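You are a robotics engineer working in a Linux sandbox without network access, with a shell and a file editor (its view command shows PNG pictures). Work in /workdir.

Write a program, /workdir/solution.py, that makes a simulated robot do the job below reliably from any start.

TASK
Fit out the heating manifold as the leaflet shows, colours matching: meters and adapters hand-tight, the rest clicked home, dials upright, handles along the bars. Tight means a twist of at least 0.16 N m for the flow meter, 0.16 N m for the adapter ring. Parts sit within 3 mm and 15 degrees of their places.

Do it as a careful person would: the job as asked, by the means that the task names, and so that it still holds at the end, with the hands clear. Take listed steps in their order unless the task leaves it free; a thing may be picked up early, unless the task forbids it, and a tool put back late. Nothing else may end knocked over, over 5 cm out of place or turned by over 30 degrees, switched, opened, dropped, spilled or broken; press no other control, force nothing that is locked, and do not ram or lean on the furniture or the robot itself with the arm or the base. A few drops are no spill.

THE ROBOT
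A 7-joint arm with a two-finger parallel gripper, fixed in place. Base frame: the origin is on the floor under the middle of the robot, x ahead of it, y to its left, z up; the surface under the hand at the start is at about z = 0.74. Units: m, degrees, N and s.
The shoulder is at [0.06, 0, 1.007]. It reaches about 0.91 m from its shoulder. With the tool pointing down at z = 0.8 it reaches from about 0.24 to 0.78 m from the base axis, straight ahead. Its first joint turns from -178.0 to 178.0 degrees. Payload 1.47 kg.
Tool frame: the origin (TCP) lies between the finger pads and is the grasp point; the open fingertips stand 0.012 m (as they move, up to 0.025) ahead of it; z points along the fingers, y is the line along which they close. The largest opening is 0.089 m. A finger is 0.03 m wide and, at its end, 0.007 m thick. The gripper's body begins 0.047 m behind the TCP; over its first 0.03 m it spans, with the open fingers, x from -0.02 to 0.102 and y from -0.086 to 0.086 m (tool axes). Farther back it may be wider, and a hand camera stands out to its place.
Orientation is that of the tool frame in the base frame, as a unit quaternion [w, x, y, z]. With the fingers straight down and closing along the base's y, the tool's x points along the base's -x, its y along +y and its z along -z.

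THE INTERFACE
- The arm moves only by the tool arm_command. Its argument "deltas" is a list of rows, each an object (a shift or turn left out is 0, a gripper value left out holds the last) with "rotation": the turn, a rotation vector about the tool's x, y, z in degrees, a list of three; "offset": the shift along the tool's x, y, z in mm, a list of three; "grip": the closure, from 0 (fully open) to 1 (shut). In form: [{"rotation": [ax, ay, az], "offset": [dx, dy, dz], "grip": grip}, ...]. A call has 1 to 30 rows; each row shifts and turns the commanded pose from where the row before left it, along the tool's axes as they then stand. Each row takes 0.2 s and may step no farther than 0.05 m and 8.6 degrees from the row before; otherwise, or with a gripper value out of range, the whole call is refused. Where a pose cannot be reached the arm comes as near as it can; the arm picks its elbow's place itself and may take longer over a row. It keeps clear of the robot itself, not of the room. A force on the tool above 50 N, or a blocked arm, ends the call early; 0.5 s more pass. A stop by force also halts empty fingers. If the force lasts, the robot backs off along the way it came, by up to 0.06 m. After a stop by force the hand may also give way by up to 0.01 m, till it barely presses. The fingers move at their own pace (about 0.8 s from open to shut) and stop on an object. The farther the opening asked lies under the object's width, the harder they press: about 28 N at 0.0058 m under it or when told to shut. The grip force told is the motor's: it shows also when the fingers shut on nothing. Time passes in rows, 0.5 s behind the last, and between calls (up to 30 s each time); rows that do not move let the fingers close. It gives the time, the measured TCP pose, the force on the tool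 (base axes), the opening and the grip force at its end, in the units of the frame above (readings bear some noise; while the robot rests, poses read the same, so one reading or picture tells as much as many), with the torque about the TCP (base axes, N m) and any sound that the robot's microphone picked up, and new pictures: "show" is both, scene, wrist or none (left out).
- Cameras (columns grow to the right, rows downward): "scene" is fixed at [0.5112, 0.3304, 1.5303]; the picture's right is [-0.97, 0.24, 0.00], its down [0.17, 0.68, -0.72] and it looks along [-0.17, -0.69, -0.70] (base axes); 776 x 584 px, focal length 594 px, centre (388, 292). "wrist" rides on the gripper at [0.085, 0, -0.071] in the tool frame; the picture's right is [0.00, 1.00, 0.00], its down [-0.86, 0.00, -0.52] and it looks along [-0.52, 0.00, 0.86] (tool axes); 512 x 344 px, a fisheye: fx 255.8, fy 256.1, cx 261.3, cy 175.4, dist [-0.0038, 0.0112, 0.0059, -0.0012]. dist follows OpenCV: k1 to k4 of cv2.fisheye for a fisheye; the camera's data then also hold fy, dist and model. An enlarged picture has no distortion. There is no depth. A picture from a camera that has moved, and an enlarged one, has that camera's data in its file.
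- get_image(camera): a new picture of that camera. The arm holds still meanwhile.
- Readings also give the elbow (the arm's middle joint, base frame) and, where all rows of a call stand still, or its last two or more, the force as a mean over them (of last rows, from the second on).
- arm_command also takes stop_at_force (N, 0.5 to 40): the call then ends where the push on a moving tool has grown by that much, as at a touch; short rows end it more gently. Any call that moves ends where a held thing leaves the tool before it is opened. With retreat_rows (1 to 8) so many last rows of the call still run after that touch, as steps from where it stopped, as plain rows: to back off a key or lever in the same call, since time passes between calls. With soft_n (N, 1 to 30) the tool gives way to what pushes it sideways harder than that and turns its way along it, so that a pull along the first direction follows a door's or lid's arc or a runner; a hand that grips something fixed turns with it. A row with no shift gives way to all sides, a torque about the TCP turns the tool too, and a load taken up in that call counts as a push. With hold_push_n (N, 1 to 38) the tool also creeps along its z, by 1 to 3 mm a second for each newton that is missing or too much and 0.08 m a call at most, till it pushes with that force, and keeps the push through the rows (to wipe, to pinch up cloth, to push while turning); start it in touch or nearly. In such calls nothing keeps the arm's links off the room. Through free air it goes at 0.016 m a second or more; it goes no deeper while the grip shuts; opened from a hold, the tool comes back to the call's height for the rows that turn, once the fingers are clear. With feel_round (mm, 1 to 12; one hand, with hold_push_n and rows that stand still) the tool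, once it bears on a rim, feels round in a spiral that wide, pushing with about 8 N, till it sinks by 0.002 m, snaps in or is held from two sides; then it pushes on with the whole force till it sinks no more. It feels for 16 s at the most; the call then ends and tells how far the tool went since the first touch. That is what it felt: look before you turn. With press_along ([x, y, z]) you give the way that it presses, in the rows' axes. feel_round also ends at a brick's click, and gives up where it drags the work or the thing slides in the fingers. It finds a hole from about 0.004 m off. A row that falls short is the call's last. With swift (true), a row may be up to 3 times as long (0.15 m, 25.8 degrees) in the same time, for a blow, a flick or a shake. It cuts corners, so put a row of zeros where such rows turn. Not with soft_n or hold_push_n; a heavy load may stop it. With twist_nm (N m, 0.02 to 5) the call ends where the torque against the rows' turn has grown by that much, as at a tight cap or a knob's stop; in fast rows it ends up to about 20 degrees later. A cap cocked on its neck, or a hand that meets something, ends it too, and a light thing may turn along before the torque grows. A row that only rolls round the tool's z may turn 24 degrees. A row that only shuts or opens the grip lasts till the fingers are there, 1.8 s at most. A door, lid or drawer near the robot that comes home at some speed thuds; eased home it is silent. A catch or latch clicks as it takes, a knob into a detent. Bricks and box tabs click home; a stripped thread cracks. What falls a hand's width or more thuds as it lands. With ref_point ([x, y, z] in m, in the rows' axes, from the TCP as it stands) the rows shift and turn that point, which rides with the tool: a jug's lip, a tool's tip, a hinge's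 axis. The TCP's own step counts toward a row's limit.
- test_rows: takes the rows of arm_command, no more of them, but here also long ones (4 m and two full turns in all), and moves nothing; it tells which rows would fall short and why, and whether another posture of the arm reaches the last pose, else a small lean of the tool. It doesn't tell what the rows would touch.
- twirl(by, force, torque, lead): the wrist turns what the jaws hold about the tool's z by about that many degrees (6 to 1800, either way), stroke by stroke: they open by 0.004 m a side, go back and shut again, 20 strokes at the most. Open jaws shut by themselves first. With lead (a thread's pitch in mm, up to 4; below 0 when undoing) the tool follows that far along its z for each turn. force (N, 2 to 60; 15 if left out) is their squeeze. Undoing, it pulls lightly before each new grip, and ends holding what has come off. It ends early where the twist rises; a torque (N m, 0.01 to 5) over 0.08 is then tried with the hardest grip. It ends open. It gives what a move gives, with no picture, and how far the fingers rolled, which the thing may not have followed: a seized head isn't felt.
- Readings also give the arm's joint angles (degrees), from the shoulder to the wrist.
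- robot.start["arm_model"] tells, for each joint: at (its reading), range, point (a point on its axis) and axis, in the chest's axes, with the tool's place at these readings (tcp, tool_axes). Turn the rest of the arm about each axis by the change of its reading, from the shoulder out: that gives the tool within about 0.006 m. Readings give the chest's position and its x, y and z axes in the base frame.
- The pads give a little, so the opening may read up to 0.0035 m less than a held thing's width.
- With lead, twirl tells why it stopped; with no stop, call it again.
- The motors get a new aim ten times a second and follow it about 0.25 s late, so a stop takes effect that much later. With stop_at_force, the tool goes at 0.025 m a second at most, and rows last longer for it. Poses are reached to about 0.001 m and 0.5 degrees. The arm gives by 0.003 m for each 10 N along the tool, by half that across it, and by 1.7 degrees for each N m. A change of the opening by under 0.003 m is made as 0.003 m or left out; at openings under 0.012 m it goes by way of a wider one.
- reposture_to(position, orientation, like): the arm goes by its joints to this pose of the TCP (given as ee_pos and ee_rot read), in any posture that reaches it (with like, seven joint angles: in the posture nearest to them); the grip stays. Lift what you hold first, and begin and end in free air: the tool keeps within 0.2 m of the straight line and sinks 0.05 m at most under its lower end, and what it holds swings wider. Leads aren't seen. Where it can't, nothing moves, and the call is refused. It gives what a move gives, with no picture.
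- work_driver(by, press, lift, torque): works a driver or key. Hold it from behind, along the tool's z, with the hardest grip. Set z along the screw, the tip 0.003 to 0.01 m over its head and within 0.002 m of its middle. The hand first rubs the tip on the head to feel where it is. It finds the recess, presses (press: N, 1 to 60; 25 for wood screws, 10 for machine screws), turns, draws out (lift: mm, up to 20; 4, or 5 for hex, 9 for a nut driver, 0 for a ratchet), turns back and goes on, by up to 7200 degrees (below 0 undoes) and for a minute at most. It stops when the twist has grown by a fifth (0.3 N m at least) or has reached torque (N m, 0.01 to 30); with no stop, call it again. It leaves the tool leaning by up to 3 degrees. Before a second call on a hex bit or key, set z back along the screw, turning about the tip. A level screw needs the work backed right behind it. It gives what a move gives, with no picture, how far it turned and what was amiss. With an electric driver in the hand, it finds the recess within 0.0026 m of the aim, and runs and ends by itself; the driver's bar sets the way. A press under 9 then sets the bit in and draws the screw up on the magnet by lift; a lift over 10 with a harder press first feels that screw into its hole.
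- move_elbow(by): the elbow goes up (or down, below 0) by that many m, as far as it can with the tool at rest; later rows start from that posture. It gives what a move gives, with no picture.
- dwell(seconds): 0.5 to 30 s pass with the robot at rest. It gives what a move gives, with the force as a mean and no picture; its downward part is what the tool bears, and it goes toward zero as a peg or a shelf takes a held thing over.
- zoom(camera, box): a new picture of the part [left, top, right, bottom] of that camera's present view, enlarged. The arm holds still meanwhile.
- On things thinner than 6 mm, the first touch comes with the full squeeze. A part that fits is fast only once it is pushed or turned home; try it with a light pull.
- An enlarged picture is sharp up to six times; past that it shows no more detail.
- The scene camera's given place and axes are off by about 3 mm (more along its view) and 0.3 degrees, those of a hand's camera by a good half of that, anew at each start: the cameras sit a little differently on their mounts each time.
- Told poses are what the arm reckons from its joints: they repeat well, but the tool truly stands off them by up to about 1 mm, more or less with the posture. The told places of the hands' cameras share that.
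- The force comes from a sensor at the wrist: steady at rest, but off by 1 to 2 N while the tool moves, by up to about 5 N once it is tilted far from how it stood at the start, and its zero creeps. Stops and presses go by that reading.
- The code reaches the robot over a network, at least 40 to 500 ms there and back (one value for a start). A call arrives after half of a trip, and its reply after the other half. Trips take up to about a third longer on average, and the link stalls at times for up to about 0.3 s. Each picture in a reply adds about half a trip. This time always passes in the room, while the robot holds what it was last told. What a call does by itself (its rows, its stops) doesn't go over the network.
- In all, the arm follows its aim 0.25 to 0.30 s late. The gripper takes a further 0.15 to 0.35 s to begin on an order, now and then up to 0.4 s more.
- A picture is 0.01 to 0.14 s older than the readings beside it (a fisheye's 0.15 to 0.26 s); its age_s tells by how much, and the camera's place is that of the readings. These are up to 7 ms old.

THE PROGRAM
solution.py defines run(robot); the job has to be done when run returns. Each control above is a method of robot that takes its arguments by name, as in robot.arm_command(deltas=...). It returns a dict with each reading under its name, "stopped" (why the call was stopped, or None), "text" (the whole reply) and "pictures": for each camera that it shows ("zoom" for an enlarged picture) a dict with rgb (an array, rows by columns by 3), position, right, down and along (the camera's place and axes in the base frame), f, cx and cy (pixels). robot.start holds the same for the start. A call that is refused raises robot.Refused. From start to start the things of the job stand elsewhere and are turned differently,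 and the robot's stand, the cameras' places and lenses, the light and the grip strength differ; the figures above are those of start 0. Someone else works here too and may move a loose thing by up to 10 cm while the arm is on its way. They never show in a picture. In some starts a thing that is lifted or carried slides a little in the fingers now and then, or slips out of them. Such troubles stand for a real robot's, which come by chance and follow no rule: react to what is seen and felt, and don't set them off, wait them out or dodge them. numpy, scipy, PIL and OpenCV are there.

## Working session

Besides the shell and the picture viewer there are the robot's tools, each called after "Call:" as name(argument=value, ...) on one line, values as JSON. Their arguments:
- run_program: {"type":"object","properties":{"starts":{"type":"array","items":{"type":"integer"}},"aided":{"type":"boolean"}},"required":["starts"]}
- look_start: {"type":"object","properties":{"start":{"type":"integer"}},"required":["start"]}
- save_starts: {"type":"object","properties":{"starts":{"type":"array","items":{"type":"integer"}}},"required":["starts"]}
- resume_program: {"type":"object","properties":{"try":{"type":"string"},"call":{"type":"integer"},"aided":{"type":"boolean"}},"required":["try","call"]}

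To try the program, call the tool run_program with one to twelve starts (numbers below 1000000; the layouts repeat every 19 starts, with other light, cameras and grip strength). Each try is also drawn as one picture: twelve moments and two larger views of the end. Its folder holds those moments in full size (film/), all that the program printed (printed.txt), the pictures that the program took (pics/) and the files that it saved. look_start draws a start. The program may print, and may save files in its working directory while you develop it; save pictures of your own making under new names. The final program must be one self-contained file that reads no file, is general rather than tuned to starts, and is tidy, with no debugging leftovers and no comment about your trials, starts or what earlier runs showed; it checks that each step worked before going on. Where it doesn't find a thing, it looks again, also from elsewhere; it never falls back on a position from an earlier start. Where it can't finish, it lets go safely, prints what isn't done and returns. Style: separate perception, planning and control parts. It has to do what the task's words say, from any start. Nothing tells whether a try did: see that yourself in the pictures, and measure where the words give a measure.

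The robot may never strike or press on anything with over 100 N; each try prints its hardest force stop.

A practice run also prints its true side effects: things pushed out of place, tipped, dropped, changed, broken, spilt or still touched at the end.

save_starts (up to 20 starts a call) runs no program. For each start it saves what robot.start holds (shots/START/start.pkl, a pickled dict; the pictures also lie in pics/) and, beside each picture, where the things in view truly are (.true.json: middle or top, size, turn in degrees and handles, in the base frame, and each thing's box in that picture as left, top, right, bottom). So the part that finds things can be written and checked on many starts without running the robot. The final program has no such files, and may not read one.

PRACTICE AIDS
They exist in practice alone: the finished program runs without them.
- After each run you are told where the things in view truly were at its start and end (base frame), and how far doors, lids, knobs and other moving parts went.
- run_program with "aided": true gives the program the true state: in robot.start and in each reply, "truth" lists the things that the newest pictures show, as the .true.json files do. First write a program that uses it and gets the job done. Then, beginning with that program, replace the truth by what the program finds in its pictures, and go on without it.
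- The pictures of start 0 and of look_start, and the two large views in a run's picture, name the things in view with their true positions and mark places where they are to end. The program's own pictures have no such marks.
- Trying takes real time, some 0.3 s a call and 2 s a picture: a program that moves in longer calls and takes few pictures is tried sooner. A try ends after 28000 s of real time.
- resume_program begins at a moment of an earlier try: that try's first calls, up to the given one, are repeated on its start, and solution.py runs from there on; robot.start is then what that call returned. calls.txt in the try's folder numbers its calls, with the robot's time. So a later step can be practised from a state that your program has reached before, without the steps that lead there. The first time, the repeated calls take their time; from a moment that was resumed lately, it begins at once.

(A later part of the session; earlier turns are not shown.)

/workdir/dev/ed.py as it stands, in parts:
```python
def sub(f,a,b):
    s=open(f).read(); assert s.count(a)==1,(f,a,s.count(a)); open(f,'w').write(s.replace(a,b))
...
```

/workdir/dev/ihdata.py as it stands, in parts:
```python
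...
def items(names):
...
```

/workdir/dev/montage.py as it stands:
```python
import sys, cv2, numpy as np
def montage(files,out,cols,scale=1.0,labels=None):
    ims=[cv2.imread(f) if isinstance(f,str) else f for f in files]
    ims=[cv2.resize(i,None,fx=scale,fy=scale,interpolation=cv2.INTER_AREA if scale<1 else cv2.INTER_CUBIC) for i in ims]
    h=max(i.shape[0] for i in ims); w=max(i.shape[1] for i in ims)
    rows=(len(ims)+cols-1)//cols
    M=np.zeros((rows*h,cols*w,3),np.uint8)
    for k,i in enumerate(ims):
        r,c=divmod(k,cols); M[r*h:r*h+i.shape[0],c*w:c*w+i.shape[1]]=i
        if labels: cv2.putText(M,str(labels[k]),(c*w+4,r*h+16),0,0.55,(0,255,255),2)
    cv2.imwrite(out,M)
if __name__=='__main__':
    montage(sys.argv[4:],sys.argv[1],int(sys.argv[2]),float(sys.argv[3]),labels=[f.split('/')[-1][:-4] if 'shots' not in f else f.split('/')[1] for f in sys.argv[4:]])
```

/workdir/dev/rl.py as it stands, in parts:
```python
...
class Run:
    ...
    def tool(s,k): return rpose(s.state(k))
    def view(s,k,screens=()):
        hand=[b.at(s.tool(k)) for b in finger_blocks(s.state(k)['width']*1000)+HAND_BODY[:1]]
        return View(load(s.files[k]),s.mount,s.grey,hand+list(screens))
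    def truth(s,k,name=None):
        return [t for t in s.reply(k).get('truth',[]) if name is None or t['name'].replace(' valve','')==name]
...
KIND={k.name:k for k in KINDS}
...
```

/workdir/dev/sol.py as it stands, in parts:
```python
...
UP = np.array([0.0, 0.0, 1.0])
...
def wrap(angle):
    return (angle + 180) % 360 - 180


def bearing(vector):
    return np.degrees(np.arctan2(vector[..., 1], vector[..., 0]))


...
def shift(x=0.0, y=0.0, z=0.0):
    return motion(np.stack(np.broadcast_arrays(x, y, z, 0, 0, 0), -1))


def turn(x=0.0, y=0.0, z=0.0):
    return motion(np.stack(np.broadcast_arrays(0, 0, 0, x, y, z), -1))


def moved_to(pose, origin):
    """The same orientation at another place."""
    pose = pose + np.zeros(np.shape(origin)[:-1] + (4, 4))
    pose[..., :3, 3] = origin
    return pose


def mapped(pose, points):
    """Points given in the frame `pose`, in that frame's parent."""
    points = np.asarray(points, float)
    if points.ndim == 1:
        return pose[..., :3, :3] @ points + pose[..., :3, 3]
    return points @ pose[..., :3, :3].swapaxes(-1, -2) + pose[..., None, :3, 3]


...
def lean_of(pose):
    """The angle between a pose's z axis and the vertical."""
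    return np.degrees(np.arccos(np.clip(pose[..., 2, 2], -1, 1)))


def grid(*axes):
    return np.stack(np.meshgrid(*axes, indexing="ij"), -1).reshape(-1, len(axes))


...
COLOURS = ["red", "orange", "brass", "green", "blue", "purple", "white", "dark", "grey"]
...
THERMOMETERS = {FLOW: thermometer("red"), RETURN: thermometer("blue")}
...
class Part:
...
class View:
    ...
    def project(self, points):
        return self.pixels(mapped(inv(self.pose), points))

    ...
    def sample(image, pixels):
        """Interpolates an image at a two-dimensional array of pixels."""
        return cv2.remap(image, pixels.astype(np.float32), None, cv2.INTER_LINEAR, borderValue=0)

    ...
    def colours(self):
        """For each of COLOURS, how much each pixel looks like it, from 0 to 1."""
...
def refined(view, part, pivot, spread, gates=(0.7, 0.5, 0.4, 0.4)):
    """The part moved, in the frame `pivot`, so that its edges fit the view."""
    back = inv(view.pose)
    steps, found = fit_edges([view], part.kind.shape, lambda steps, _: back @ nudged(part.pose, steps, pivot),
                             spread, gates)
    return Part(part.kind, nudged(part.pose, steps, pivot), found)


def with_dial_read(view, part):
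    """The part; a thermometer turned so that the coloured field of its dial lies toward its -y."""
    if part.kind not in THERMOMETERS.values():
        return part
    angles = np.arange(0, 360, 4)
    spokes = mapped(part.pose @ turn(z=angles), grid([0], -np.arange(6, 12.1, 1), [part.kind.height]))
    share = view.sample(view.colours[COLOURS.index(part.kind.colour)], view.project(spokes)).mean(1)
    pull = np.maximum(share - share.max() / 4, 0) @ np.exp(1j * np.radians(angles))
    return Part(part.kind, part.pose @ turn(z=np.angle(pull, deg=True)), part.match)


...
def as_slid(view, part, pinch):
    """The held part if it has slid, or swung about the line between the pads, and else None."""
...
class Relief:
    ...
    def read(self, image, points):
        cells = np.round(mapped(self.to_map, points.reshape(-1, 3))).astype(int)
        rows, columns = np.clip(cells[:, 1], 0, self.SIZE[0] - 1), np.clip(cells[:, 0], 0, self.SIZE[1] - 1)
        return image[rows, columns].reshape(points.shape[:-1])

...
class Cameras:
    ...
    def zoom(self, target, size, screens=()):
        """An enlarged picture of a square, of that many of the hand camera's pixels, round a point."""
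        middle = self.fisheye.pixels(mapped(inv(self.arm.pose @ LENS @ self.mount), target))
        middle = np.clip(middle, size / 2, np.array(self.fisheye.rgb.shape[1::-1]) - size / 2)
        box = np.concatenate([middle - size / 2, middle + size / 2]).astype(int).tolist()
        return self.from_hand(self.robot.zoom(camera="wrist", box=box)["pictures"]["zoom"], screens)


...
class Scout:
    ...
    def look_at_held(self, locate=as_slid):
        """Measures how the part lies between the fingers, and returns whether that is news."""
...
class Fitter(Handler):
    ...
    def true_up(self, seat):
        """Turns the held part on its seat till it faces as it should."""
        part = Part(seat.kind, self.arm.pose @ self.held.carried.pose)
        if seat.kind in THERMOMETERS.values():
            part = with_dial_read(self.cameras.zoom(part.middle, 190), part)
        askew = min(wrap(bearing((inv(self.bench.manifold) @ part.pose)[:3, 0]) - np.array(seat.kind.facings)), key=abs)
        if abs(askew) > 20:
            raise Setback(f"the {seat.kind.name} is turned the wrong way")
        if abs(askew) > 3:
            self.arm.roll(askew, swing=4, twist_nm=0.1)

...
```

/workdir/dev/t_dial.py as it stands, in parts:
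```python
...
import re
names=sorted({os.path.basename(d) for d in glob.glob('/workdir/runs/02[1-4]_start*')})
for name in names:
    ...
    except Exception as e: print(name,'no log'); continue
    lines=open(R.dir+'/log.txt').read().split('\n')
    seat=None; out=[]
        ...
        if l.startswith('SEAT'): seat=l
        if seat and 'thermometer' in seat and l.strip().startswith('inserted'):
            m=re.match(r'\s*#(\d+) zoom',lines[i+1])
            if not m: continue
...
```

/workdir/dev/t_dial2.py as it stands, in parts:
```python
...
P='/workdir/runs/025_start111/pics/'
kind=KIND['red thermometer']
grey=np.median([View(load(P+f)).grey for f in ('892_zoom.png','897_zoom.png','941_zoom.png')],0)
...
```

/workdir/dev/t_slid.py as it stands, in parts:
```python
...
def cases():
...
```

```bash
cd /workdir/dev; export OMP_NUM_THREADS=1; cat > t_dial3.py <<'EOF'
from rl import *
import re,time
old=with_dial_read
def by_edges(view,part):
    face=refined(view,part,part.pose,[2,2,2,0,0,0],(3,2,1.5,1,.7,.5,.4))
    r=old(view,face); return Part(part.kind,moved_to(r.pose,part.pose[:3,3]))
def by_rim(view, part):
    angles, colour = np.arange(0, 360, 4), view.colours[COLOURS.index(part.kind.colour)]
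    def coloured(middles, *radii):
        circles = mapped(turn(z=angles), [0, -1, 0]) * np.reshape(radii, (-1, 1, 1, 1))
        pixels = view.project(mapped(part.pose, middles[:, None] + circles))
        return np.mean([view.sample(colour, circle) for circle in pixels], 0)
    middle = UP * part.kind.height
    for step in (1, 0.25):
        middles = middle + step * grid(range(-6, 7), range(-6, 7), [0])
        middle = middles[(coloured(middles, 16.5, 17, 17.5) - coloured(middles, 15.9, 15.4, 14.9)).mean(1).argmax()]
    share = coloured(middle[None], *range(6, 13))[0]
    pull = np.maximum(share - share.max() / 4, 0) @ np.exp(1j * np.radians(angles))
    return Part(part.kind, part.pose @ turn(z=np.angle(pull, deg=True)), part.match)
names=sorted({os.path.basename(d) for d in glob.glob('/workdir/runs/02[1-4]_start*')})
rng=np.random.default_rng(0)
E={}
for name in names:
    try: R=Run(name)
    except Exception as e: continue
    lines=open(R.dir+'/log.txt').read().split('\n')
    seat=None; cases=[]
    inh=[e for e in R.L['events'] if e[0]=='inhand' and 'thermo' in e[2]]
    for e in inh:
        if lean_of(e[4])<10: cases.append(('hand',e[1],e[2],e[4]))
    for i,l in enumerate(lines):
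        if l.startswith('SEAT'): seat=l
        if seat and 'thermometer' in seat and l.strip().startswith('inserted'):
            m=re.match(r'\s*#(\d+) zoom',lines[i+1])
            if not m: continue
            k=int(m.group(1)); e=[e for e in inh if e[1]<k][-1]
            cases.append(('seat',k,e[2],R.tool(k)@inv(R.tool(e[1]))@e[4]))
    for tag,k,kn,pose in cases:
        tr=R.truth(k,kn)
        if not tr: continue
        v=R.view(k); row=[]
        for slide in (0,1):
            p=pose if not slide else shift(*R.tool(k)[:3,:3]@[rng.uniform(-2,2),0,rng.choice([-1,1])*rng.uniform(1,4)])@pose
            for f in (old,by_edges,by_rim):
                t=time.time(); r=f(v,Part(KIND[kn],p)); dt=time.time()-t
                err=wrap(bearing(r.pose[:3,0])-tr[0]['yaw']); E.setdefault((tag,slide,f.__name__),[]).append((err,dt)); row.append(err)
        if max(abs(row[2]),abs(row[5]))>3: print(name,tag,k,kn,np.array(row))
for k,e in sorted(E.items()):
    e=np.array(e); print(k,len(e),'mean %.2f rms %.2f max %.1f  t %.3f'%(e[:,0].mean(),np.sqrt((e[:,0]**2).mean()),np.abs(e[:,0]).max(),e[:,1].mean()))
EOF
python3 t_dial3.py
```

```text
021_start38 hand 1104 red thermometer [-1.4 -0.3 -0.1 23.7  4.6 -4. ]
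021_start38 hand 1130 blue thermometer [ -2.3  -0.3  -0.8 -12.4  -0.4  -4.8]
021_start38 seat 1111 red thermometer [ -3.    0.   -0.4 -20.9 -11.3  -3.2]
021_start39 hand 1094 red thermometer [-0.3  0.2 -0.3 16.8 -3.6  3.2]
021_start39 hand 1098 red thermometer [-2.8  0.4 -0.3 -9.2  0.4  3.2]
021_start39 hand 1240 blue thermometer [ -0.2  -0.   -0.2 -17.1  -0.   -4.8]
021_start40 hand 1031 red thermometer [ 0.6 -0.   0.6 15.4  0.2  4.8]
021_start40 hand 1035 red thermometer [-3.3 -0.9 -2.2 27.5 -0.6  5. ]
021_start40 hand 1053 red thermometer [-0.4 -0.5 -0.6 15.7 -0.5 -3.5]
021_start40 hand 1089 blue thermometer [ 3.4 -0.5 -0.9 23.2 -0.5 -3.1]
021_start40 hand 1109 blue thermometer [-0.1 -0.8 -0.1 15.1 -0.7 -3.4]
021_start40 seat 1060 red thermometer [ -0.2  -0.7  -0.4 -10.5  -4.9  -4.8]
021_start41 hand 1050 red thermometer [-0.3 -0.7 -0.3 -9.2 -0.8 -4.2]
021_start41 hand 1095 blue thermometer [ 0.1  0.4  1.3 11.7  0.5  4.1]
021_start42 hand 1084 red thermometer [-2.2 -0.5 -2.1 -3.3 -0.6 -3.8]
021_start42 hand 1103 red thermometer [ 2.  -0.4 -0.6 15.7 -0.5 -4.5]
021_start42 hand 1142 blue thermometer [-0.4 -0.7 -1.5 14.  -0.6 -3.2]
021_start42 seat 1110 red thermometer [ 4.5 -0.4 -0.7 -6.1 -0.6 -3.6]
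021_start43 seat 900 red thermometer [ -1.1   0.5   0.7 -34.   -2.3   4.6]
021_start45 hand 1155 red thermometer [-1.6 -2.3 -1.6 12.6 -2.2 -4.1]
021_start45 hand 1159 red thermometer [-0.6 -2.7 -2.  -2.7 -2.7 -4.1]
021_start45 hand 1183 blue thermometer [ 1.4  2.   1.4 13.6  2.   3.5]
021_start46 hand 1027 red thermometer [ 1.3  0.4 -0.1 18.6  0.6 -3.2]
021_start46 hand 1134 blue thermometer [ 0.1 -0.1  0.1  3.1 -0.1 -3.2]
021_start46 seat 1163 blue thermometer [ -3.4   0.7   0.7 -17.7   0.6   3.3]
021_start47 hand 1192 blue thermometer [ 2.1  2.5  1.  11.8  4.7  4.2]
021_start47 seat 1172 red thermometer [0.2 0.4 0.4 7.2 0.6 3.4]
021_start49 hand 914 red thermometer [ 0.6  0.5  0.6 -1.8  0.3 -3.5]
021_start49 hand 918 red thermometer [-3.9 -3.8 -3.9 -5.5 -3.8 -1.3]
021_start49 seat 989 blue thermometer [  4.8   0.3   0.7 -19.7   0.1   3.1]
022_start50 hand 818 red thermometer [  3.4  -0.5  -1.  -17.9  -0.7  -4.4]
022_start50 hand 832 red thermometer [ -0.5  -0.7  -2.  -16.8  -1.4  -5. ]
022_start50 hand 836 red thermometer [ 1.2  0.  -1.3 -6.6 -0.1 -4.2]
022_start50 hand 860 blue thermometer [ -0.4  -0.5  -4.  -26.   -0.6  -6.7]
022_start50 hand 866 blue thermometer [  2.6   0.2 -10.    1.8   0.2  -7.4]
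022_start50 hand 888 blue thermometer [ -2.6  -2.6  -2.6 -16.2  -2.8  -3.2]
022_start50 seat 843 red thermometer [ -0.5  -0.7  -2.  -17.3  -0.7  -6. ]
022_start50 seat 895 blue thermometer [-5.7 -2.9 -3.2  6.9  1.5 -2.8]
022_start51 hand 770 red thermometer [ -0.2  -0.2 -22.2  -0.2  -0.2 -22.5]
022_start52 hand 891 red thermometer [ 1.   0.7  1.  15.1  0.9  3.9]
022_start52 hand 909 red thermometer [-0.1  0.1 -0.1 23.6  0.1  3.4]
022_start52 hand 939 blue thermometer [  1.2  -1.   -1.4 -19.   -1.1  -4.5]
022_start52 hand 959 blue thermometer [ -6.5  -0.6  -2.4 -14.2 -10.6  -4. ]
022_start53 hand 780 red thermometer [ 3.7 -0.6 -1.5 -8.  -0.6 -3.6]
022_start53 hand 802 blue thermometer [-0.8 -1.2 -2.2 20.1 -1.2 -4.3]
022_start53 seat 787 red thermometer [ 2.3 -0.7 -1.8 -9.1 -0.8 -3. ]
022_start54 hand 783 red thermometer [ 1.3  5.7  1.3 -2.2  1.4  3.5]
022_start54 hand 832 blue thermometer [-0.4 -1.2 -4.2 82.1 78.1 27.5]
022_start54 hand 836 blue thermometer [ -6.8  -1.1 -10.6 116.8  -1.5 -15.4]
022_start54 hand 850 blue thermometer [-0.4 -0.6 -1.7 -5.3 -0.8 -4.3]
022_start54 hand 854 blue thermometer [ 0.2 -2.4 -2.8 28.4 -0.1  3.5]
022_start54 seat 861 blue thermometer [-2.1 -4.8 -3.3  1.7 -1.  -0.8]
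022_start56 hand 766 blue thermometer [-0.2 -0.7 -0.2 26.3  4.2 -3.8]
022_start56 hand 770 blue thermometer [-2.3 -0.3 -0.8 19.6 -0.3 -3.8]
022_start57 hand 793 red thermometer [-0.3 -0.1 -0.3 17.9  0.   3. ]
022_start58 hand 825 red thermometer [0.3 0.3 0.3 9.4 0.5 3.4]
022_start58 hand 849 blue thermometer [  0.5   0.9   1.7 -13.9   0.8  -3.4]
022_start59 hand 839 red thermometer [-0.  -0.7 -1.2 27.2 -0.5  3.4]
022_start59 hand 843 red thermometer [ -1.5  -0.9  -1.8 -16.8  -1.3  -6.1]
022_start59 hand 861 red thermometer [ -5.7   0.   -0.6 -11.9  -0.   -4.1]
022_start60 hand 813 red thermometer [-0.9 -1.  -0.9 -6.9 -1.1 -3.7]
022_start60 hand 857 blue thermometer [  3.9   0.6   0.5 -12.3   0.4   7.3]
022_start60 seat 864 blue thermometer [  2.2   0.1   0.1 -18.1   0.1   5.9]
022_start61 hand 769 red thermometer [-0.7 -0.8 -0.7 -9.6 -0.9 -3.4]
022_start61 hand 819 blue thermometer [  0.5  -0.5  -2.4 -15.2  -0.6  -5. ]
023_start62 hand 777 red thermometer [-0.5 -0.8 -1.9 22.2 -0.7 -3.3]
023_start62 hand 781 red thermometer [ -0.2  -0.5  -1.5 -14.7  -0.5  -5.5]
023_start62 hand 802 blue thermometer [ -0.7   0.    1.1 -35.1  -0.1  -4.4]
023_start62 seat 788 red thermometer [ 1.9 -0.1 -0.9 23.5  4.8 -3.7]
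023_start63 hand 700 red thermometer [-0.4 -0.7 -1.8 16.4 -0.6  3.6]
023_start63 hand 726 blue thermometer [ -0.9  -1.3  -2.5 -22.5  -1.4  -6.2]
023_start63 seat 737 blue thermometer [ 2.4  4.1 -1.5  0.5  4.  -3.1]
023_start64 hand 752 blue thermometer [-0.5 -0.2 -0.5 10.9 -0.1  3. ]
023_start65 seat 858 blue thermometer [  0.2  -2.1  -0.8 -17.1  -0.4  -3.9]
023_start68 hand 823 red thermometer [ 0.4  0.8  0.4 25.4  0.9  3.6]
023_start68 hand 837 red thermometer [  0.7   1.2   0.7 -19.6   1.2   3.6]
023_start68 hand 887 blue thermometer [  0.4   0.8   0.4 -12.4   0.8   3.5]
023_start69 hand 780 red thermometer [-0.1 -0.6 -1.6 12.2 -0.5 -3.1]
023_start69 hand 798 red thermometer [ -0.   -0.2  -1.3 -10.5  -0.3  -3.8]
023_start69 hand 829 blue thermometer [  0.3  -0.3  -2.7 -18.6  -0.3  -4. ]
023_start70 hand 737 red thermometer [ -0.1  -0.1  -0.1 -27.4  -0.1 -17.9]
023_start70 hand 741 red thermometer [ -0.2  -0.2 -31.2 -25.8  -0.2 -21.8]
023_start70 hand 799 blue thermometer [  0.2   0.3   0.2 -28.4   0.2   3.3]
023_start71 hand 897 red thermometer [-0.2 -0.3 -1.5 12.4 -0.3  4.1]
023_start71 hand 937 blue thermometer [ 0.3  0.4  1.7 11.9  0.6  3.6]
023_start71 hand 941 blue thermometer [-0.2  0.   1.5  9.   0.3  3.7]
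023_start73 hand 797 red thermometer [ -0.1  -0.4  -1.5 -11.5  -0.5  -3.3]
023_start73 hand 823 blue thermometer [-2.8 -4.2 -5.5 67.1 63.1  6.3]
023_start73 hand 827 blue thermometer [-3.4 -4.7 -9.5 54.6 -4.4 -3.4]
024_start74 hand 785 red thermometer [ 0.1 -0.1  0.1 17.6 -0.1 -3.5]
024_start74 hand 811 blue thermometer [-0.  -0.3 -1.4 -6.9 -0.4 -3.6]
024_start75 hand 736 red thermometer [  0.3   0.6   0.3 -24.    0.5   3.7]
024_start75 hand 807 blue thermometer [-0.   0.1 -0.1 16.6  0.2  3.2]
024_start75 seat 743 red thermometer [-0.3  0.4 -0.4 12.3  0.6  4.6]
024_start76 hand 818 blue thermometer [0.1 0.3 1.5 7.6 4.4 3.2]
024_start76 hand 822 blue thermometer [ 0.1  0.3  1.7 18.4  0.5  4.1]
024_start77 hand 760 red thermometer [-0.6 -0.3 -0.7 14.3 -0.1  3.3]
024_start77 seat 790 red thermometer [ -2.3  -0.8  -2.6 -10.6  -0.9  -3.5]
024_start78 hand 813 red thermometer [ -0.2  -0.6  -1.3 -19.7  -0.7  -6.4]
024_start78 hand 817 red thermometer [ 0.1 -0.6 -1.4 51.9 -0.8 -6.6]
024_start78 hand 859 blue thermometer [-0.2 -0.6 -0.2 26.2 -0.5 -4.8]
024_start78 seat 844 red thermometer [ 0.1 -0.1 -1.1 -8.5 -0.2 -3.7]
024_start79 hand 784 red thermometer [-0.7 -0.6 -0.7  3.8 -0.6 -3. ]
024_start79 hand 848 blue thermometer [ -0.8   0.3   0.3 -26.2   0.2   3.8]
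024_start80 hand 765 red thermometer [-0.1 -0.5 -0.1 20.4 -0.4  3.7]
024_start80 hand 769 red thermometer [ -1.2  -1.1  -2.6 142.1  -1.2  -6.5]
024_start80 hand 772 red thermometer [-1.2 -1.  -2.5 -4.1 -1.2 -5.9]
024_start80 hand 786 red thermometer [-0.2 -0.7 -0.2 -8.9 -0.7 -4.7]
024_start80 hand 830 blue thermometer [ -0.1  -0.3  -0.1 -12.5  -0.3  -3.3]
024_start80 hand 834 blue thermometer [ -0.5  -0.8  -1.8 -24.3  -0.9  -4.6]
024_start80 seat 798 red thermometer [ -1.3  -0.4   0.  -10.   -0.5  -4.3]
024_start82 hand 707 red thermometer [ -0.3  -0.6  -0.3 -13.5  -0.7  -4.2]
024_start82 hand 711 red thermometer [ -0.5  -0.8  -0.5 -11.9  -0.9  -3.1]
024_start83 hand 770 blue thermometer [ -0.1   0.3  -0.1 -11.9   0.2   4.2]
024_start85 hand 772 blue thermometer [ 0.4  0.8  0.4 12.2  1.1  3.2]
('hand', 0, 'by_edges') 290 mean -0.14 rms 1.17 max 5.8  t 0.016
('hand', 0, 'by_rim') 290 mean -0.78 rms 2.73 max 31.2  t 0.009
('hand', 0, 'with_dial_read') 290 mean -0.16 rms 1.32 max 6.8  t 0.025
('hand', 1, 'by_edges') 290 mean 0.35 rms 6.07 max 78.1  t 0.015
('hand', 1, 'by_rim') 290 mean -0.67 rms 3.88 max 27.5  t 0.009
('hand', 1, 'with_dial_read') 290 mean 2.04 rms 24.09 max 159.4  t 0.000
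('seat', 0, 'by_edges') 93 mean -0.31 rms 1.16 max 4.8  t 0.016
('seat', 0, 'by_rim') 93 mean -0.68 rms 1.18 max 3.3  t 0.009
('seat', 0, 'with_dial_read') 93 mean -0.50 rms 2.34 max 7.8  t 0.024
('seat', 1, 'by_edges') 93 mean -0.10 rms 2.28 max 11.8  t 0.015
('seat', 1, 'by_rim') 93 mean -0.68 rms 2.26 max 6.0  t 0.009
('seat', 1, 'with_dial_read') 93 mean 0.20 rms 13.77 max 35.1  t 0.000
```

```bash
cd /workdir/dev; export OMP_NUM_THREADS=1; python3 - <<'EOF'
s=open('t_dial3.py').read()
s=s.replace("for f in (old,by_edges,by_rim):","PINCH=moved_to(R.tool(k),mapped(p,[0,0,26]))\n            for f in (by_edges,slid_old,slid_edges):")
s=s.replace("names=sorted","def slid_old(v,p): return old(v,as_slid(v,p,PINCH) or p)\ndef slid_edges(v,p): return by_edges(v,as_slid(v,p,PINCH) or p)\nnames=sorted",1)
s=s.replace("        if not tr: continue","        if not tr or tag=='hand': continue")
open('t_dial4.py','w').write(s)
EOF
python3 t_dial4.py
```

```text
021_start40 seat 1060 red thermometer [-0.7 -2.1 -1.  -0.8 -3.3 -3.3]
021_start42 seat 1153 blue thermometer [-4.2 -1.6 -4.2  3.3 -1.1 -1.2]
021_start49 seat 925 red thermometer [-3.5 -7.8 -3.5 -1.1 -3.7 -3.5]
022_start54 seat 861 blue thermometer [-4.8 -2.1 -4.8 -1.2 -3.8 -3.9]
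022_start59 seat 868 red thermometer [ 0.4 -5.4  0.4  0.5 -3.8 -3.6]
023_start63 seat 737 blue thermometer [ 4.1  2.4  4.1  4.4 -0.4 -0.4]
023_start68 seat 848 red thermometer [ 0.2 -2.3  0.2  3.4  1.2  3.4]
('seat', 0, 'by_edges') 93 mean -0.31 rms 1.16 max 4.8  t 0.037
('seat', 0, 'slid_edges') 93 mean -0.29 rms 1.12 max 4.8  t 0.299
('seat', 0, 'slid_old') 93 mean -0.47 rms 2.28 max 7.8  t 0.338
('seat', 1, 'by_edges') 93 mean 0.16 rms 2.27 max 9.6  t 0.014
('seat', 1, 'slid_edges') 93 mean -0.31 rms 1.05 max 3.9  t 0.302
('seat', 1, 'slid_old') 93 mean -0.28 rms 1.49 max 5.3  t 0.286
```

```bash
cd /workdir/dev; export OMP_NUM_THREADS=1; python3 - <<'EOF'
from ed import *
sub(C,"""    angles = np.arange(0, 360, 4)
    spokes = mapped(part.pose @ turn(z=angles), grid([0], -np.arange(6, 12.1, 1), [part.kind.height]))
""","""    centred = refined(view, part, part.pose, [2, 2, 2, 0, 0, 0], (3, 2, 1.5, 1, 0.7, 0.5, 0.4))
    angles = np.arange(0, 360, 4)
    spokes = mapped(centred.pose @ turn(z=angles), grid([0], -np.arange(6, 12.1, 1), [part.kind.height]))
""")
sub(F,"""        part = Part(seat.kind, self.arm.pose @ self.held.carried.pose)
        if seat.kind in THERMOMETERS.values():
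            part = with_dial_read(self.cameras.zoom(part.middle, 190), part)
        askew = min(wrap(bearing((inv(self.bench.manifold) @ part.pose)[:3, 0]) - np.array(seat.kind.facings)), key=abs)
""","""        if seat.kind in THERMOMETERS.values():
            self.look_at_held()
        facing = bearing((inv(self.bench.manifold) @ self.arm.pose @ self.held.carried.pose)[:3, 0])
        askew = min(wrap(facing - np.array(seat.kind.facings)), key=abs)
""")
EOF
cat ../runs/025_start107/printed.txt; ./lg.sh 023_start69 | grep -A14 "SEAT blue thermo"; cat ../src/d_planning.py
```

```text
purple actuator on the return bar at 62 mm: stopped in row 14: the held thing left the tool; trying again
air vent on the flow bar at 124 mm: stopped in row 3: the held thing left the tool; trying again
blue thermometer on the return bar at -112 mm: the arm does not get there; trying again
Putting the part down: the arm does not get there; trying again
All parts are fitted.
SEAT blue thermometer on the return bar at -112 mm call 815 t 1806.4
 sight blue thermometer [-6.9 87. 16. ] lean 0 m0.68 moved 0.8 TRUE-est [ 1.1 -0.6 0. ] tilt 0 yaw 77.0(est 77)
 inhand first [-0.3 0.2 0.1 0. 0.1 -0. ] m0.88 lean 0 TRUE-est [ 0.7 -0.5 0.2] tilt 0 yaw 77.0(est 77) call 823
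 took 26, 38, 'across', dip=7, cost=0.0, side=0.0, skew=0.0) tilt -16 lean 0 cost 3.3 open 54 call 823
SETBACK the arm does not get there call 825
 inhand m1.00 lean 0 TRUE-est [ 1.1 -0.5 -0.5] tilt 0 yaw 92.0(est 92) call 829
SEAT blue thermometer on the return bar at -112 mm call 838 t 1857.0
 sight blue thermometer [-280.4 -134.8 16. ] lean 0 m0.69 moved 0.3 TRUE-est [1.4 0.3 0. ] tilt 0 yaw 92.0(est 92)
 inhand first [-0.3 0.1 0.2 -0. 0.1 0. ] m0.95 lean 0 TRUE-est [ 1.3 -0.2 0. ] tilt 0 yaw 92.0(est 92) call 846
 took 26, 38, 'across', dip=7, cost=0.0, side=0.0, skew=0.0) tilt 0 lean None cost -1.2 open 54 call 846
 inhand m1.00 lean 0 TRUE-est [ 0.9 -0.2 0.3] tilt 0 yaw -90.0(est -90) call 850
 refit [-0. -0. 0.]
 FEEL at 69.6
 inserted -0.0 over rest TRUE-est [1.1 0.1 0. ] tilt 1 yaw -90.0(est -90)
 push 10 clicked 23 N
SEAT red handle on the flow bar at -165 mm call 864 t 1915.5
 sight red handle [ -79.3 -176. 9.4] lean 108 m0.75 moved 1.1 TRUE-est [ 1.3 -0.6 -0.4] tilt 108 yaw 110.0(est 110)
 inhand first [ 0.3 -0.1 0. 0. 0. -0.3] m0.59 lean 108 TRUE-est [ 0.7 -1.1 -0.5] tilt 108 yaw 111.0(est 111) call 873
 took 21, 52, 'x', dip=7, cost=0.0, side=0.0, skew=0.0) tilt 0 lean 108 cost 13.1 open 68 call 873
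 inhand m1.00 lean 109 TRUE-est [ 1.5 0.2 -0.4] tilt 108 yaw -165.0(est -165) call 877
 sight red handle [-280.3 -150.1 9.4] lean 108 m0.73 moved 0.3 TRUE-est [ 0.3 0.6 -0.4] tilt 108 yaw -165.0(est -164)
# =============================================================================
# Planning
# =============================================================================

def hand_pose(heading, tilt):
    """The tool pointing down with its x at that heading, its fingers then swung toward it."""
    return turn(z=heading) @ turn(x=180) @ turn(y=tilt)


def heading_of(tool):
    return bearing(tool[..., :3, 1]) + 90


def alike(pose, poses, within):
    """Which poses lie within that many millimetres and degrees of the one."""
    steps = steps_of(inv(pose) @ poses)
    return (norm(steps[..., :3], axis=-1) < within) & (norm(steps[..., 3:], axis=-1) < within)


@lru_cache(maxsize=None)
def hand_points(*openings):
    """Points on the hand, in the tool's frame, with the fingers at each of these openings."""
    fingers = [block.surface(4 if block.half[2] == 20 else 8)
               for opening in openings for block in finger_blocks(opening)]
    body = [block.grown(1).surface(12) for block in HAND_BODY]
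    camera = [block.grown(4).surface(9) for block in HAND_CAMERA]
    return np.concatenate(fingers + body + camera)


@lru_cache(maxsize=None)
def hand_extremes(opening):
    return extremes(hand_points(opening))


class Kinematics:
    """The arm's joints, and the postures in which it is to work."""
    LOWEST = np.array([-170, -70, -45, 29, -115, -60, -166])
    HIGHEST = np.array([170, 110, 45, 148, 115, 140, 166])
    EASE = np.array([1, 1, 0.08, 1, 1, 1, 1])

    def __init__(self, start):
        model, chest = start["arm_model"], np.eye(4)
        chest[:3, :3] = np.transpose(start["chest axes"])
        chest[:3, 3] = 1000 * np.array(start["chest position"])
        self.rest = np.array(model["at"])
        self.points = mapped(chest, 1000 * np.array(model["point"]))
        self.axes = unit(np.array(model["axis"]) @ chest[:3, :3].T)
        self.tool = chest @ motion(np.append(1000 * np.array(model["tcp"]), Rotation.from_matrix(
            np.transpose(model["tool_axes"])).as_rotvec(degrees=True)))
        self.shoulder = self.points[0]

    def forward(self, joints):
        """For rows of joint angles: the tool's poses, and the joints' places and axes."""
        frame = np.tile(np.eye(4), (len(joints), 1, 1))
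        points, axes = [], []
        for point, axis, angles in zip(self.points, self.axes, (joints - self.rest).T):
            points.append(mapped(frame, point))
            axes.append(frame[:, :3, :3] @ axis)
            joint = motion(np.outer(angles, np.append(np.zeros(3), axis)))
            joint[:, :3, 3] = point - joint[:, :3, :3] @ point
            frame = frame @ joint
        return frame @ self.tool, np.stack(points, 1), np.stack(axes, 1)

    def solve(self, tools):
        """Joint angles for the tool's poses, and whether they reach them."""
        azimuth = bearing(tools[:, :3, 3] - self.shoulder)
        joints = np.tile([0.0, 15, 0, 75, 0, 60, 0], (len(tools), 1))
        joints[:, 0], joints[:, 6] = azimuth, wrap(azimuth - heading_of(tools))
        for _ in range(24):
            joints = np.clip(joints, self.LOWEST, self.HIGHEST)
            reached, points, axes = self.forward(joints)
            askew = np.degrees(np.cross(reached[:, :3, :3], tools[:, :3, :3], axis=1).sum(2) / 2)
            misses = np.concatenate([tools[:, :3, 3] - reached[:, :3, 3], 5 * askew], 1)
            if np.abs(misses).max() < 0.05:
                break
            effects = np.concatenate([np.radians(np.cross(axes, reached[:, None, :3, 3] - points)), 5 * axes], 2)
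            eased = effects * self.EASE[:, None]
            damped = effects.swapaxes(1, 2) @ eased + 0.02 * np.eye(6)
            step = (eased @ np.linalg.solve(damped, misses[..., None]))[..., 0]
            joints += step / np.maximum(1, np.abs(step).max(1, keepdims=True) / 20)
        return np.clip(joints, self.LOWEST, self.HIGHEST), norm(misses, axis=1) < 1

    def underside(self, joints):
        """Points under the wrist, its housing and the forearm."""
        _, points, axes = self.forward(joints)
        offsets = np.concatenate([grid(np.arange(0, 300, 50), [0]), grid([0, 50, 100], [45])])
        centres = points[:, 5, None] - offsets @ axes[:, 4:6]
        ball = 58 * unit(grid(np.linspace(-1, 1, 5), np.linspace(-1, 1, 5), [-0.5]))
        return (centres[:, :, None] + ball).reshape(len(joints), -1, 3)


class Relief:
    """A map, to the millimetre, of how high things stand on the table."""
    SIZE, CORNER = (1100, 1600), (800, 500)

    def __init__(self, manifold, blocks):
        self.to_map = shift(*self.CORNER) @ inv(manifold)
        self.heights = np.zeros(self.SIZE, np.uint16)
        self.widened = {}
        circle, square = mapped(turn(z=np.arange(0, 360, 15)), [1, 0, 0]), grid([-1, 1], [-1, 1], [0])[[0, 1, 3, 2]]
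        for block in sorted(blocks, key=lambda block: block.top):
            outline = mapped(self.to_map @ block.pose, (circle if block.round else square) * block.half)[:, :2]
            height = int(np.ceil(block.top - TABLE))
            cv2.fillConvexPoly(self.heights, np.round(16 * outline).astype(np.int32), height, shift=4)

    def read(self, image, points):
        cells = np.round(mapped(self.to_map, points.reshape(-1, 3))).astype(int)
        rows, columns = np.clip(cells[:, 1], 0, self.SIZE[0] - 1), np.clip(cells[:, 0], 0, self.SIZE[1] - 1)
        return image[rows, columns].reshape(points.shape[:-1])

    def lift(self, points, margin):
        """How far each set of points would have to rise to keep that margin from all things."""
        if margin not in self.widened:
            wide = cv2.dilate(self.heights, cv2.getStructuringElement(cv2.MORPH_ELLIPSE, (2 * margin + 1,) * 2))
            self.widened[margin] = np.where(wide > 0, wide + margin, 0).astype(np.uint16)
        return (TABLE + self.read(self.widened[margin], points) - points[..., 2]).max(-1)

    def free_radius(self, points):
        return self.read(cv2.distanceTransform((self.heights == 0).astype(np.uint8), cv2.DIST_L2, 3), points)


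@dataclass
class Grasp:
    """The tool's pose at a part, and how the part then lies between the fingers."""
    tool: np.ndarray
    carried: Part
    hold: Hold
    opening: float
    cost: float
    lean: float = None  # the lean at which the part is to be set down, unless it goes to its seat

    @property
    def square(self):
        """Whether the part lies along the tool, and deep enough between the fingers to be fitted."""
        depth = finger_reach(self.hold.width) - mapped(self.carried.pose, self.hold.point)[2]
        return lean_of(self.carried.pose) > 176 and 1 < depth < self.hold.dip + 4


class Planner:
    """Chooses grasps, places on the table, viewpoints and routes."""
    HOVER, CARRY = 80.0, 28.0  # how high over the table the empty hand and a carried part are kept
    TILTS = np.arange(-44, 65, 4.0)
    CRAMP = {9: 0.0, 5: 0.7, 3: 2.0, 2: 4.5, 1: 8.0, 0: 16.0}  # what it costs to have only that margin
    EXTRA_MOVE, MAKESHIFT = 4.0, 14.0

    def __init__(self, kinematics, bench):
        self.kinematics, self.bench = kinematics, bench
        self.joints = np.zeros(7)
        self.shunned, self.favoured = [], None

    @contextlib.contextmanager
    def trying(self, pose):
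        """Shuns a pose from now on if what is done with it fails."""
        try:
            yield
        except Setback:
            self.shunned.append(pose)
            raise

    def relief(self, without=(), more=()):
        """The heights of all things on the bench, without some loose parts or seats and with more seats filled."""
        seats = [seat for seat in self.bench.seats if seat.filled or seat in more]
        parts = [part for part in self.bench.loose if part not in without]
        parts += [Part(seat.kind, seat.pose(self.bench.manifold)) for seat in seats if seat not in without]
        blocks = [block for part in parts for block in part.obstacles()]
        return Relief(self.bench.manifold, self.bench.fixtures() + blocks)

    def cramp(self, relief, points):
        """The cost of how near each set of points comes to things."""
        costs = np.full(len(points), np.inf)
        left = np.flatnonzero(relief.lift(points, 0) <= 0)
        for margin, cost in self.CRAMP.items():
            clear = relief.lift(points[left], margin) <= 0
            costs[left[clear]] = cost
            left = left[~clear]
        return costs

    def strain(self, relief, tools, rises=(0, 55, 110)):
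        """The cost of the arm's posture at each pose, which it must be able to rise from smoothly."""
        joints, reached = self.kinematics.solve(np.concatenate([shift(z=rise) @ tools for rise in rises]))
        joints = joints.reshape(len(rises), len(tools), -1)
        reached = reached.reshape(len(rises), -1).all(0) & (joints[..., 3].max(0) < Kinematics.HIGHEST[3] - 3)
        reached &= (np.abs(np.diff(joints, axis=0)) < 35).all((0, 2))
        joints = joints[0]
        reached &= relief.lift(self.kinematics.underside(joints), 9) <= 0
        elbow, forearm, wrist, roll = joints[:, 3], np.abs(joints[:, 4]), joints[:, 5], np.abs(joints[:, 6])
        costs = (0.002 * np.abs(joints - self.joints).max(1) + ramp(elbow, 125, 146) + ramp(elbow, 50, 30)
                 + ramp(roll, 135, 166) + ramp(forearm, 50, 115) + 2 * ramp(wrist, 25, 0) * ramp(forearm, 10, 50))
        for shunned in self.shunned:
            costs += 3 * alike(shunned, tools, 25)
        return np.where(reached, costs, np.inf)

    def assess(self, relief, tools, openings, costs, part=None):
        """Adds the costs of the hand's room and of the arm's posture, as far as a pose may still be the best."""
        points = hand_points(*openings)
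        shut, spread = (fingers[fingers[:, 2] > -50][::2] for fingers in map(hand_points, sorted(openings)))
        order = np.argsort(costs)[:np.isfinite(costs).sum()]
        totals = np.full(len(tools), np.inf)
        for batch in batches(order, 100):
            if not len(batch) or costs[batch[0]] > totals.min():
                break
            sums = costs[batch] + self.cramp(relief, mapped(tools[batch], points))
            hull = part.kind.hull if part else ()
            for block, (fingers, room) in itertools.product(hull, ((spread, 1.5), (shut, -3.5))):
                sums[block.at(part.pose).distance(mapped(tools[batch], fingers)).min(1) < room] = np.inf
            fine = np.isfinite(sums)
            if fine.any():
                totals[batch[fine]] = sums[fine] + self.strain(relief, tools[batch[fine]])
        return totals

    @staticmethod
    def headings(part, hold):
        """The tool's headings at which the fingers close as the hold asks."""
        axis = part.pose[:3, {"x": 0, "y": 1}.get(hold.closing, 2)]
        if hold.closing == "across":
            return np.arange(0, 360, 10.0) if abs(axis[2]) > 0.97 else bearing(axis) + hold.skew + np.array([0, 180])
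        return bearing(axis) + hold.skew + np.array([-90, 90]) if abs(axis[2]) < 0.35 else np.zeros(0)

    def skewed_holds(self, part):
        """Makeshift holds for a part that the fingers cannot line up with."""
        for hold, skew in itertools.product(part.kind.holds, (-15, 15, -30, 30, -45)):
            headings = self.headings(part, hold)
            if len(headings) == 2:
                attitude = turn(z=-headings[0] - skew) @ moved_to(part.pose, np.zeros(3))
                along, across, _ = mapped(attitude, part.kind.outline - hold.point).T
                width = 2 * np.ceil(np.abs(across[np.abs(along) < 18]).max())
                yield replace(hold, width=width, skew=skew, cost=hold.cost + abs(skew) / 15)

    @staticmethod
    def stances(kind, carried, width, lean):
        """For parts held so: the tool's best tilt for setting them down at that lean, and its cost."""
        tilts = np.arange(-50, 65.0)
        ups = hand_pose(0, tilts)[:, 2, :3].T
        lowest = np.concatenate([(mapped(batch, kind.extremes) @ ups).min(1) for batch in batches(carried, 100)])
        room = (hand_extremes(width) @ ups).min(0) - lowest
        leans = np.degrees(np.arccos(np.clip(carried[:, :3, 2] @ ups, -1, 1)))
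        miss = np.abs(leans - lean) / (kind.wobble if lean == 0 else 12)
        if kind.shape.blocks:
            miss += np.degrees(np.abs(carried[:, :3, 0] @ ups)) / 8
        costs = 2 * miss ** 2 + 30 * np.maximum(miss - 1, 0) + 3 * np.maximum(1.5 - room, 0) + (tilts / 50) ** 4
        return tilts[costs.argmin(1)], costs.min(1)

    def pinches(self, part, hold, tilts, lean=None):
        """The tool's poses for taking a part by that hold off a bare table, and their costs.

        With `lean`, it has to be possible to set the part down so."""
        headings = self.headings(part, hold)
        slides = [0] if len(tilts) == 1 else [-11, -6, 0, 6, 11] if len(headings) > 2 else [-11, -8, -4, 0, 4, 8, 11]
< truncated lines 275-307 >
...    hold = seat.kind.holds[0]
        tools = seat.pose(self.bench.manifold, seat.home + hold.tcp_height) @ hand_pose(np.arange(0, 360, 5), 0)
        relief = self.relief([seat, seat.on])
        points = hand_points(hold.width, hold.width + 8)
        points = np.where(points[:, 2:] > 15, points - 4 * UP, points)[np.hypot(points[:, 0], points[:, 1]) > 16]
        return self.cramp(relief, mapped(tools, points)) + self.strain(relief, tools)

    def seat_heading(self, seat, costs, carried):
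        """For parts held so: the tool's best heading on the manifold for fitting them, and its cost."""
        if not seat.kind.facings:
            return np.full(len(carried), 5.0 * costs.argmin()), np.full(len(carried), costs.min())
        headings = np.array(seat.kind.facings) - bearing((hand_pose(0, 0) @ carried)[:, :3, 0])[:, None]
        options = costs[np.round(headings / 5).astype(int) % 72]
        return headings[np.arange(len(carried)), options.argmin(1)], options.min(1)

    def sweep(self, seat):
        """The headings on the manifold between which the tool can turn a part on its seat, the greater first."""
        costs = self.seat_costs(seat)
        outward = seat.pose(self.bench.manifold)[:3, 3] - self.kinematics.shoulder
        ahead = bearing(outward) - bearing(self.bench.manifold[:3, 0])
        headings = 5 * np.round(ahead / 5) + np.arange(-150, 151, 5)
        stretches = itertools.groupby(headings, lambda heading: costs[int(heading / 5) % 72] < 4)
        runs = [list(run) for free, run in stretches if free]
        if not runs:
            raise Setback("there is no room to turn it")
        run = max(runs, key=len)
        return run[-1], run[0]

    def fitting_heading(self, seat, carried):
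        """The tool's heading on the manifold at which to bring a part held so onto its seat."""
        if seat.screwed:
            return self.sweep(seat)[0]
        (heading,), (cost,) = self.seat_heading(seat, self.seat_costs(seat), carried.pose[None])
        if not np.isfinite(cost):
            raise Setback("there is no room for the hand at the seat")
        return heading

    def retaking_heading(self, seat, part):
        """The tool's heading on the manifold at which to take hold of a part that stands on its seat."""
        if seat.screwed:
            return self.sweep(seat)[0]
        headings = self.headings(part, seat.kind.holds[0]) - bearing(self.bench.manifold[:3, 0])
        return headings[self.seat_costs(seat)[np.round(headings / 5).astype(int) % 72].argmin()]

    def move_for(self, part, seat, relief=None, forward_only=False):
        """The grasp that best brings the part nearer to being fitted, or None.

        It is taken to its seat, or set down more upright, or just shifted to an easier place."""
        kind, now = part.kind, lean_of(part.pose)
        relief = relief or self.relief([part])
        ways = []
        if now < 8:
            tools, costs = self.pinches(part, kind.holds[0], [0])
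            at_seat = self.seat_costs(seat)
            if len(tools):
                fitting = self.seat_heading(seat, at_seat, inv(tools) @ part.pose)[1]
                ways.append((kind.holds[0], None, tools, costs + fitting - at_seat.min()))

        def add_ways(lean, further, holds=kind.holds):
            for hold in holds:
                tools, costs = self.pinches(part, hold, self.TILTS, lean)
                if len(tools):
                    ways.append((hold, lean, tools, costs + further + self.EXTRA_MOVE))

        def best_of(ways, best):
            for hold, lean, tools, costs in sorted(ways, key=lambda way: way[3].min()):
                if costs.min() + 0.5 < (best.cost if best else np.inf):
                    grasp = self.best_grasp(part, relief, hold, tools, costs)
                    if grasp.cost < (best.cost if best else np.inf):
                        best, grasp.lean = grasp, lean
            return best

        for lean in kind.rests:
            if lean < now - 30 or lean == 0 and now >= 8:
                add_ways(lean, 8 * (lean > 0))
        best = best_of(ways, None)
        ideal = min((costs.min() for *_, costs in ways), default=10)
        shifts = () if forward_only else ((ideal, kind.holds), (ideal + self.MAKESHIFT, self.skewed_holds(part)))
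        for further, holds in shifts:
            if best is None or best.cost > further + self.EXTRA_MOVE:
                ways = []
                add_ways(min(kind.rests, key=lambda lean: abs(lean - now)), further, holds)
                best = best_of(ways, best)
        return best

    def effort(self, part, without=(), more=()):
        """The cost of a part's next move on the bench as `relief` changes it."""
        grasp = self.move_for(part, self.bench.seat_for(part.kind), self.relief([part, *without], more))
        return grasp.cost if grasp else 100.0

    def next_part(self, seat):
        """The loose part to be fetched for a seat."""
        def cost(part):
            failures = sum(norm(pose[:2, 3] - part.middle[:2]) < 40 for pose in self.shunned)
            way = norm(part.middle - seat.pose(self.bench.manifold)[:3, 3])
            return way / 300 + (not part.upright) + 2 * failures + 3 * ramp(part.match, 0.42, 0.3)

        return min(self.bench.of_kind(seat.kind), key=cost)

    def hindrance(self, part):
        """A loose part that is worth moving to get at this one, or None."""
        near = [other for other in self.bench.loose if other is not part and norm(other.middle - part.middle) < 170]
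        effort = self.effort(part) if near else 0
        if effort < 14 or self.effort(part, near) > effort - 8:
            return None
        costs = [self.effort(part, [other]) + self.effort(other) + norm(other.middle - part.middle) / 20
                 for other in near]
        return near[np.argmin(costs)]

    def to_be_shut_in(self, seat):
        """A loose part for this seat that will be much harder to grasp when the seats before it are filled, or None."""
        earlier = self.bench.seats[:self.bench.seats.index(seat)]
        places = np.array([other.pose(self.bench.manifold)[:2, 3] for other in earlier or [seat]])
        for part in self.bench.of_kind(seat.kind):
            if norm(places - part.middle[:2], axis=1).min() < 190:
                others = [other for other in self.bench.loose if other is not part]
                later = self.effort(part, others, earlier)
                if later > 12 and later > self.effort(part, others) + 5:
                    return part
        return None

    def way_out(self, tool, grasp):
        """The shift that best brings a part, just grasped, out from under the pipes."""
        pipes = Relief(self.bench.manifold, self.bench.pipework())
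        shifts = grid(np.arange(-36, 37, 2), np.arange(-36, 37, 2), [0])[:, None]
        part = mapped(tool @ grasp.carried.pose, grasp.carried.kind.outline[::3])
        covered = (pipes.lift((part + shifts)[:, :, None], 1) > 0).mean(1)
        blocked = pipes.lift(mapped(tool, hand_points(grasp.hold.width)[::3]) + shifts, 0) > 0
        return shifts[np.argmin(covered + blocked + norm(shifts[:, 0], axis=1) / 2000), 0]

    def hover(self, tool, opening):
        """A pose over this one at which the fingers can stand that wide."""
        return shift(z=max(self.HOVER, self.relief().lift(mapped(tool, hand_points(opening)), 15))) @ tool

    def attainable(self, carried, width, lean):
        """That lean if a part held so can be set down at it, or else the one at which it best can."""
        def cost(rest):
            return self.stances(carried.kind, carried.pose[None], width, rest)[1][0] + 15 * (rest != lean)

        return min(carried.kind.rests, key=cost)

    def hazard(self, points):
        """How readily a part that falls at each point ends over the edge, among the pipes or out of reach."""
        level = mapped(inv(self.bench.manifold), points) * [1, 1, 0]
        reach = norm((points - self.kinematics.shoulder)[:, :2], axis=1)
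        return (2.5 * ramp(BENCH.distance(level), -170, -60) + 2 * ramp(WOODWORK[0].distance(level), 40, 0)
                + 2 * ramp(reach, 640, 760))

    def spots(self, relief, near):
        """Open places on the table well within reach, the best first, with their costs."""
        spots = mapped(self.bench.manifold, grid(np.arange(-520, 480, 15), np.arange(-255, 100, 15), [0]))
        reach, free = norm((spots - self.kinematics.shoulder)[:, :2], axis=1), relief.free_radius(spots)
        costs = (4 * ramp(free, 95, 40) + norm((spots - near)[:, :2], axis=1) / 250
                 + ramp(np.abs(reach - 470), 60, 160) + self.hazard(spots))
        costs[(free < 42) | (reach < 330) | (reach > 640)] = np.inf
        chosen = []
        while len(chosen) < 12 and np.isfinite(costs.min()):
            chosen.append((spots[costs.argmin()], costs.min()))
            costs[norm(spots - chosen[-1][0], axis=1) < 55] = np.inf
        return chosen

    def lowered(self, carried, width, lean, heading, spot):
        """The tool's poses at which a held part touches the table over a spot at that lean."""
        tilt = self.stances(carried.kind, carried.pose[None], width, lean)[0][0]
        tools = hand_pose(heading, tilt)
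        points = np.concatenate([mapped(carried.pose, carried.kind.extremes), hand_extremes(width)])
        lowest = mapped(hand_pose(0, tilt), points)[:, 2].min()
        return moved_to(tools, (spot - mapped(tools, carried.middle)) * [1, 1, 0] + UP * (TABLE - lowest))

    def placing(self, carried, width, lean, seat, near):
        """The tool's pose for setting a held part down where it can best be taken further."""
        relief = self.relief()
        spots = self.spots(relief, near)
        if not spots:
            raise Setback("there is no room on the table")
        headings = np.arange(0, 360, 15.0)
        tools = np.concatenate([self.lowered(carried, width, lean, headings, spot) for spot, _ in spots])
        costs = np.repeat([cost for _, cost in spots], len(headings))
        costs = self.assess(relief, shift(z=1) @ tools, (width, min(width + 16, WIDEST)), costs)
        best = (np.inf, None)
        for index in np.argsort(costs)[:min(30, np.isfinite(costs).sum())]:
            if costs[index] + (self.EXTRA_MOVE + 3.5) * (lean > 0) + 1.5 > best[0]:
                break
            placed = Part(carried.kind, tools[index] @ carried.pose)
            placed.pose = came_to_rest(placed, lean)
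            onward = self.move_for(placed, seat, relief, forward_only=True)
            cost = costs[index] + (onward.cost if onward else 50)
            if cost < best[0]:
                best = (cost, tools[index])
        if best[1] is None:
            raise Setback("no place on the table can be reached")
        return best[1]

    def viewpoint(self, target, height, tilts=(21, 35, 50), offsets=(0, 70, 140, 220)):
        """A pose of the tool from which the hand camera looks down on a point."""
        inward = unit((self.kinematics.shoulder - target) * [1, 1, 0])
        rows = grid(bearing(-inward) + np.arange(-90, 91, 30), tilts, offsets)
        cameras = moved_to(hand_pose(rows[:, 0], rows[:, 1]) @ LENS, target + UP * height + rows[:, 2:] * inward)
        tools = cameras @ inv(LENS)
        seen = mapped(inv(cameras), target)
        relief = self.relief()
        costs = (rows[:, 2] / 60 + np.abs(rows[:, 0] - bearing(-inward)) / 90
                 + norm(unit(seen)[:, :2] - [0, -0.17], axis=1) * 4 + self.strain(relief, tools, [0]))
        costs[relief.lift(mapped(tools, hand_points(WIDEST)), 15) > 0] = np.inf
        if not np.isfinite(costs.min()):
            raise Setback("the place cannot be looked at")
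        return tools[costs.argmin()]

    @staticmethod
    def raised(relief, poses, points, floor, slope):
        """The poses at the least heights that keep their points clear, with no steeper slopes between them."""
        points = mapped(poses, points)
        needed = poses[:, 2, 3] + np.maximum(relief.lift(points, 15), TABLE + floor - points[..., 2].min(1))
        needed[[0, -1]] = np.maximum(needed[[0, -1]], poses[[0, -1], 2, 3])
        way = np.append(0, np.cumsum(norm(np.diff(points[:, ::20, :2], axis=0), axis=2).max(1)))
        heights = (needed - slope * np.maximum(np.abs(way[:, None] - way) - 15, 0)).max(1)
        return shift(z=heights - poses[:, 2, 3]) @ poses

    def risk(self, poses, carried):
        """The harm to be feared from a part's falling somewhere on the way."""
        places = mapped(poses, carried.middle)
        lengths = norm(steps_of(inv(poses[:-1]) @ poses[1:]) * [1, 1, 1, 2, 2, 2], axis=1)
        return lengths @ ((0.5 + self.hazard(places)) * (40 + places[:, 2] - TABLE))[1:]

    def passable(self, poses):
        joints, reached = self.kinematics.solve(poses[::5])
        return reached.all() and np.abs(np.diff(joints, axis=0)).max() < 40

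    def route(self, start, goal, points, carried=None):
        """Poses that lead from straight above the start to straight above the goal and keep the tool's points clear.

        A part is carried low, and the way on which its fall would do the least harm."""
        target, reached = self.kinematics.solve(goal[None])
        if not reached[0]:
            raise Setback("the place is out of reach")
        shares = np.linspace(0, 1, 121)[:, None]
        joints = self.joints + shares * (target - self.joints)
        arc = self.kinematics.forward(joints)[0]
        underside = mapped(inv(arc), self.kinematics.underside(joints))
        points = np.concatenate([np.tile(points, (len(arc), 1, 1)), underside], 1)
        arc = arc @ motion((1 - shares) * steps_of(inv(arc[0]) @ start) + shares * steps_of(inv(arc[-1]) @ goal))
        chord = (goal - start)[:3, 3]
        bows = [moved_to(arc, start[:3, 3] + shares * (chord + (1 - shares) * bow * np.cross(UP, chord)))
                for bow in (0, 0.6, -0.6, 1.2, -1.2)]
        relief = self.relief()
        floor, slopes = (self.CARRY, (1, 4)) if carried else (self.HOVER, (0.3, 1, 4))
        for slope in slopes:
            ways = (self.raised(relief, way, points, floor, slope) for way in [arc] + bows)
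            for way in sorted(ways, key=lambda way: self.risk(way, carried)) if carried else ways:
                if self.passable(way):
                    return way
        return self.raised(relief, arc, points, self.HOVER, 1)

    def swing_room(self, joints, points):
        """How far the tool has to rise before the arm can go to these joint angles."""
        poses = self.kinematics.forward(np.linspace(self.joints, joints, 15))[0]
        return self.relief().lift(mapped(poses, points), 15).max() + 12


def came_to_rest(part, lean):
    """The pose that a part takes on the table when it is let go near that lean."""
    pose = nudged(part.pose, [0, 0, 0, 0, lean - lean_of(part.pose), 0], part.pivot())
    return shift(z=TABLE - mapped(pose, part.kind.outline)[:, 2].min()) @ pose
```

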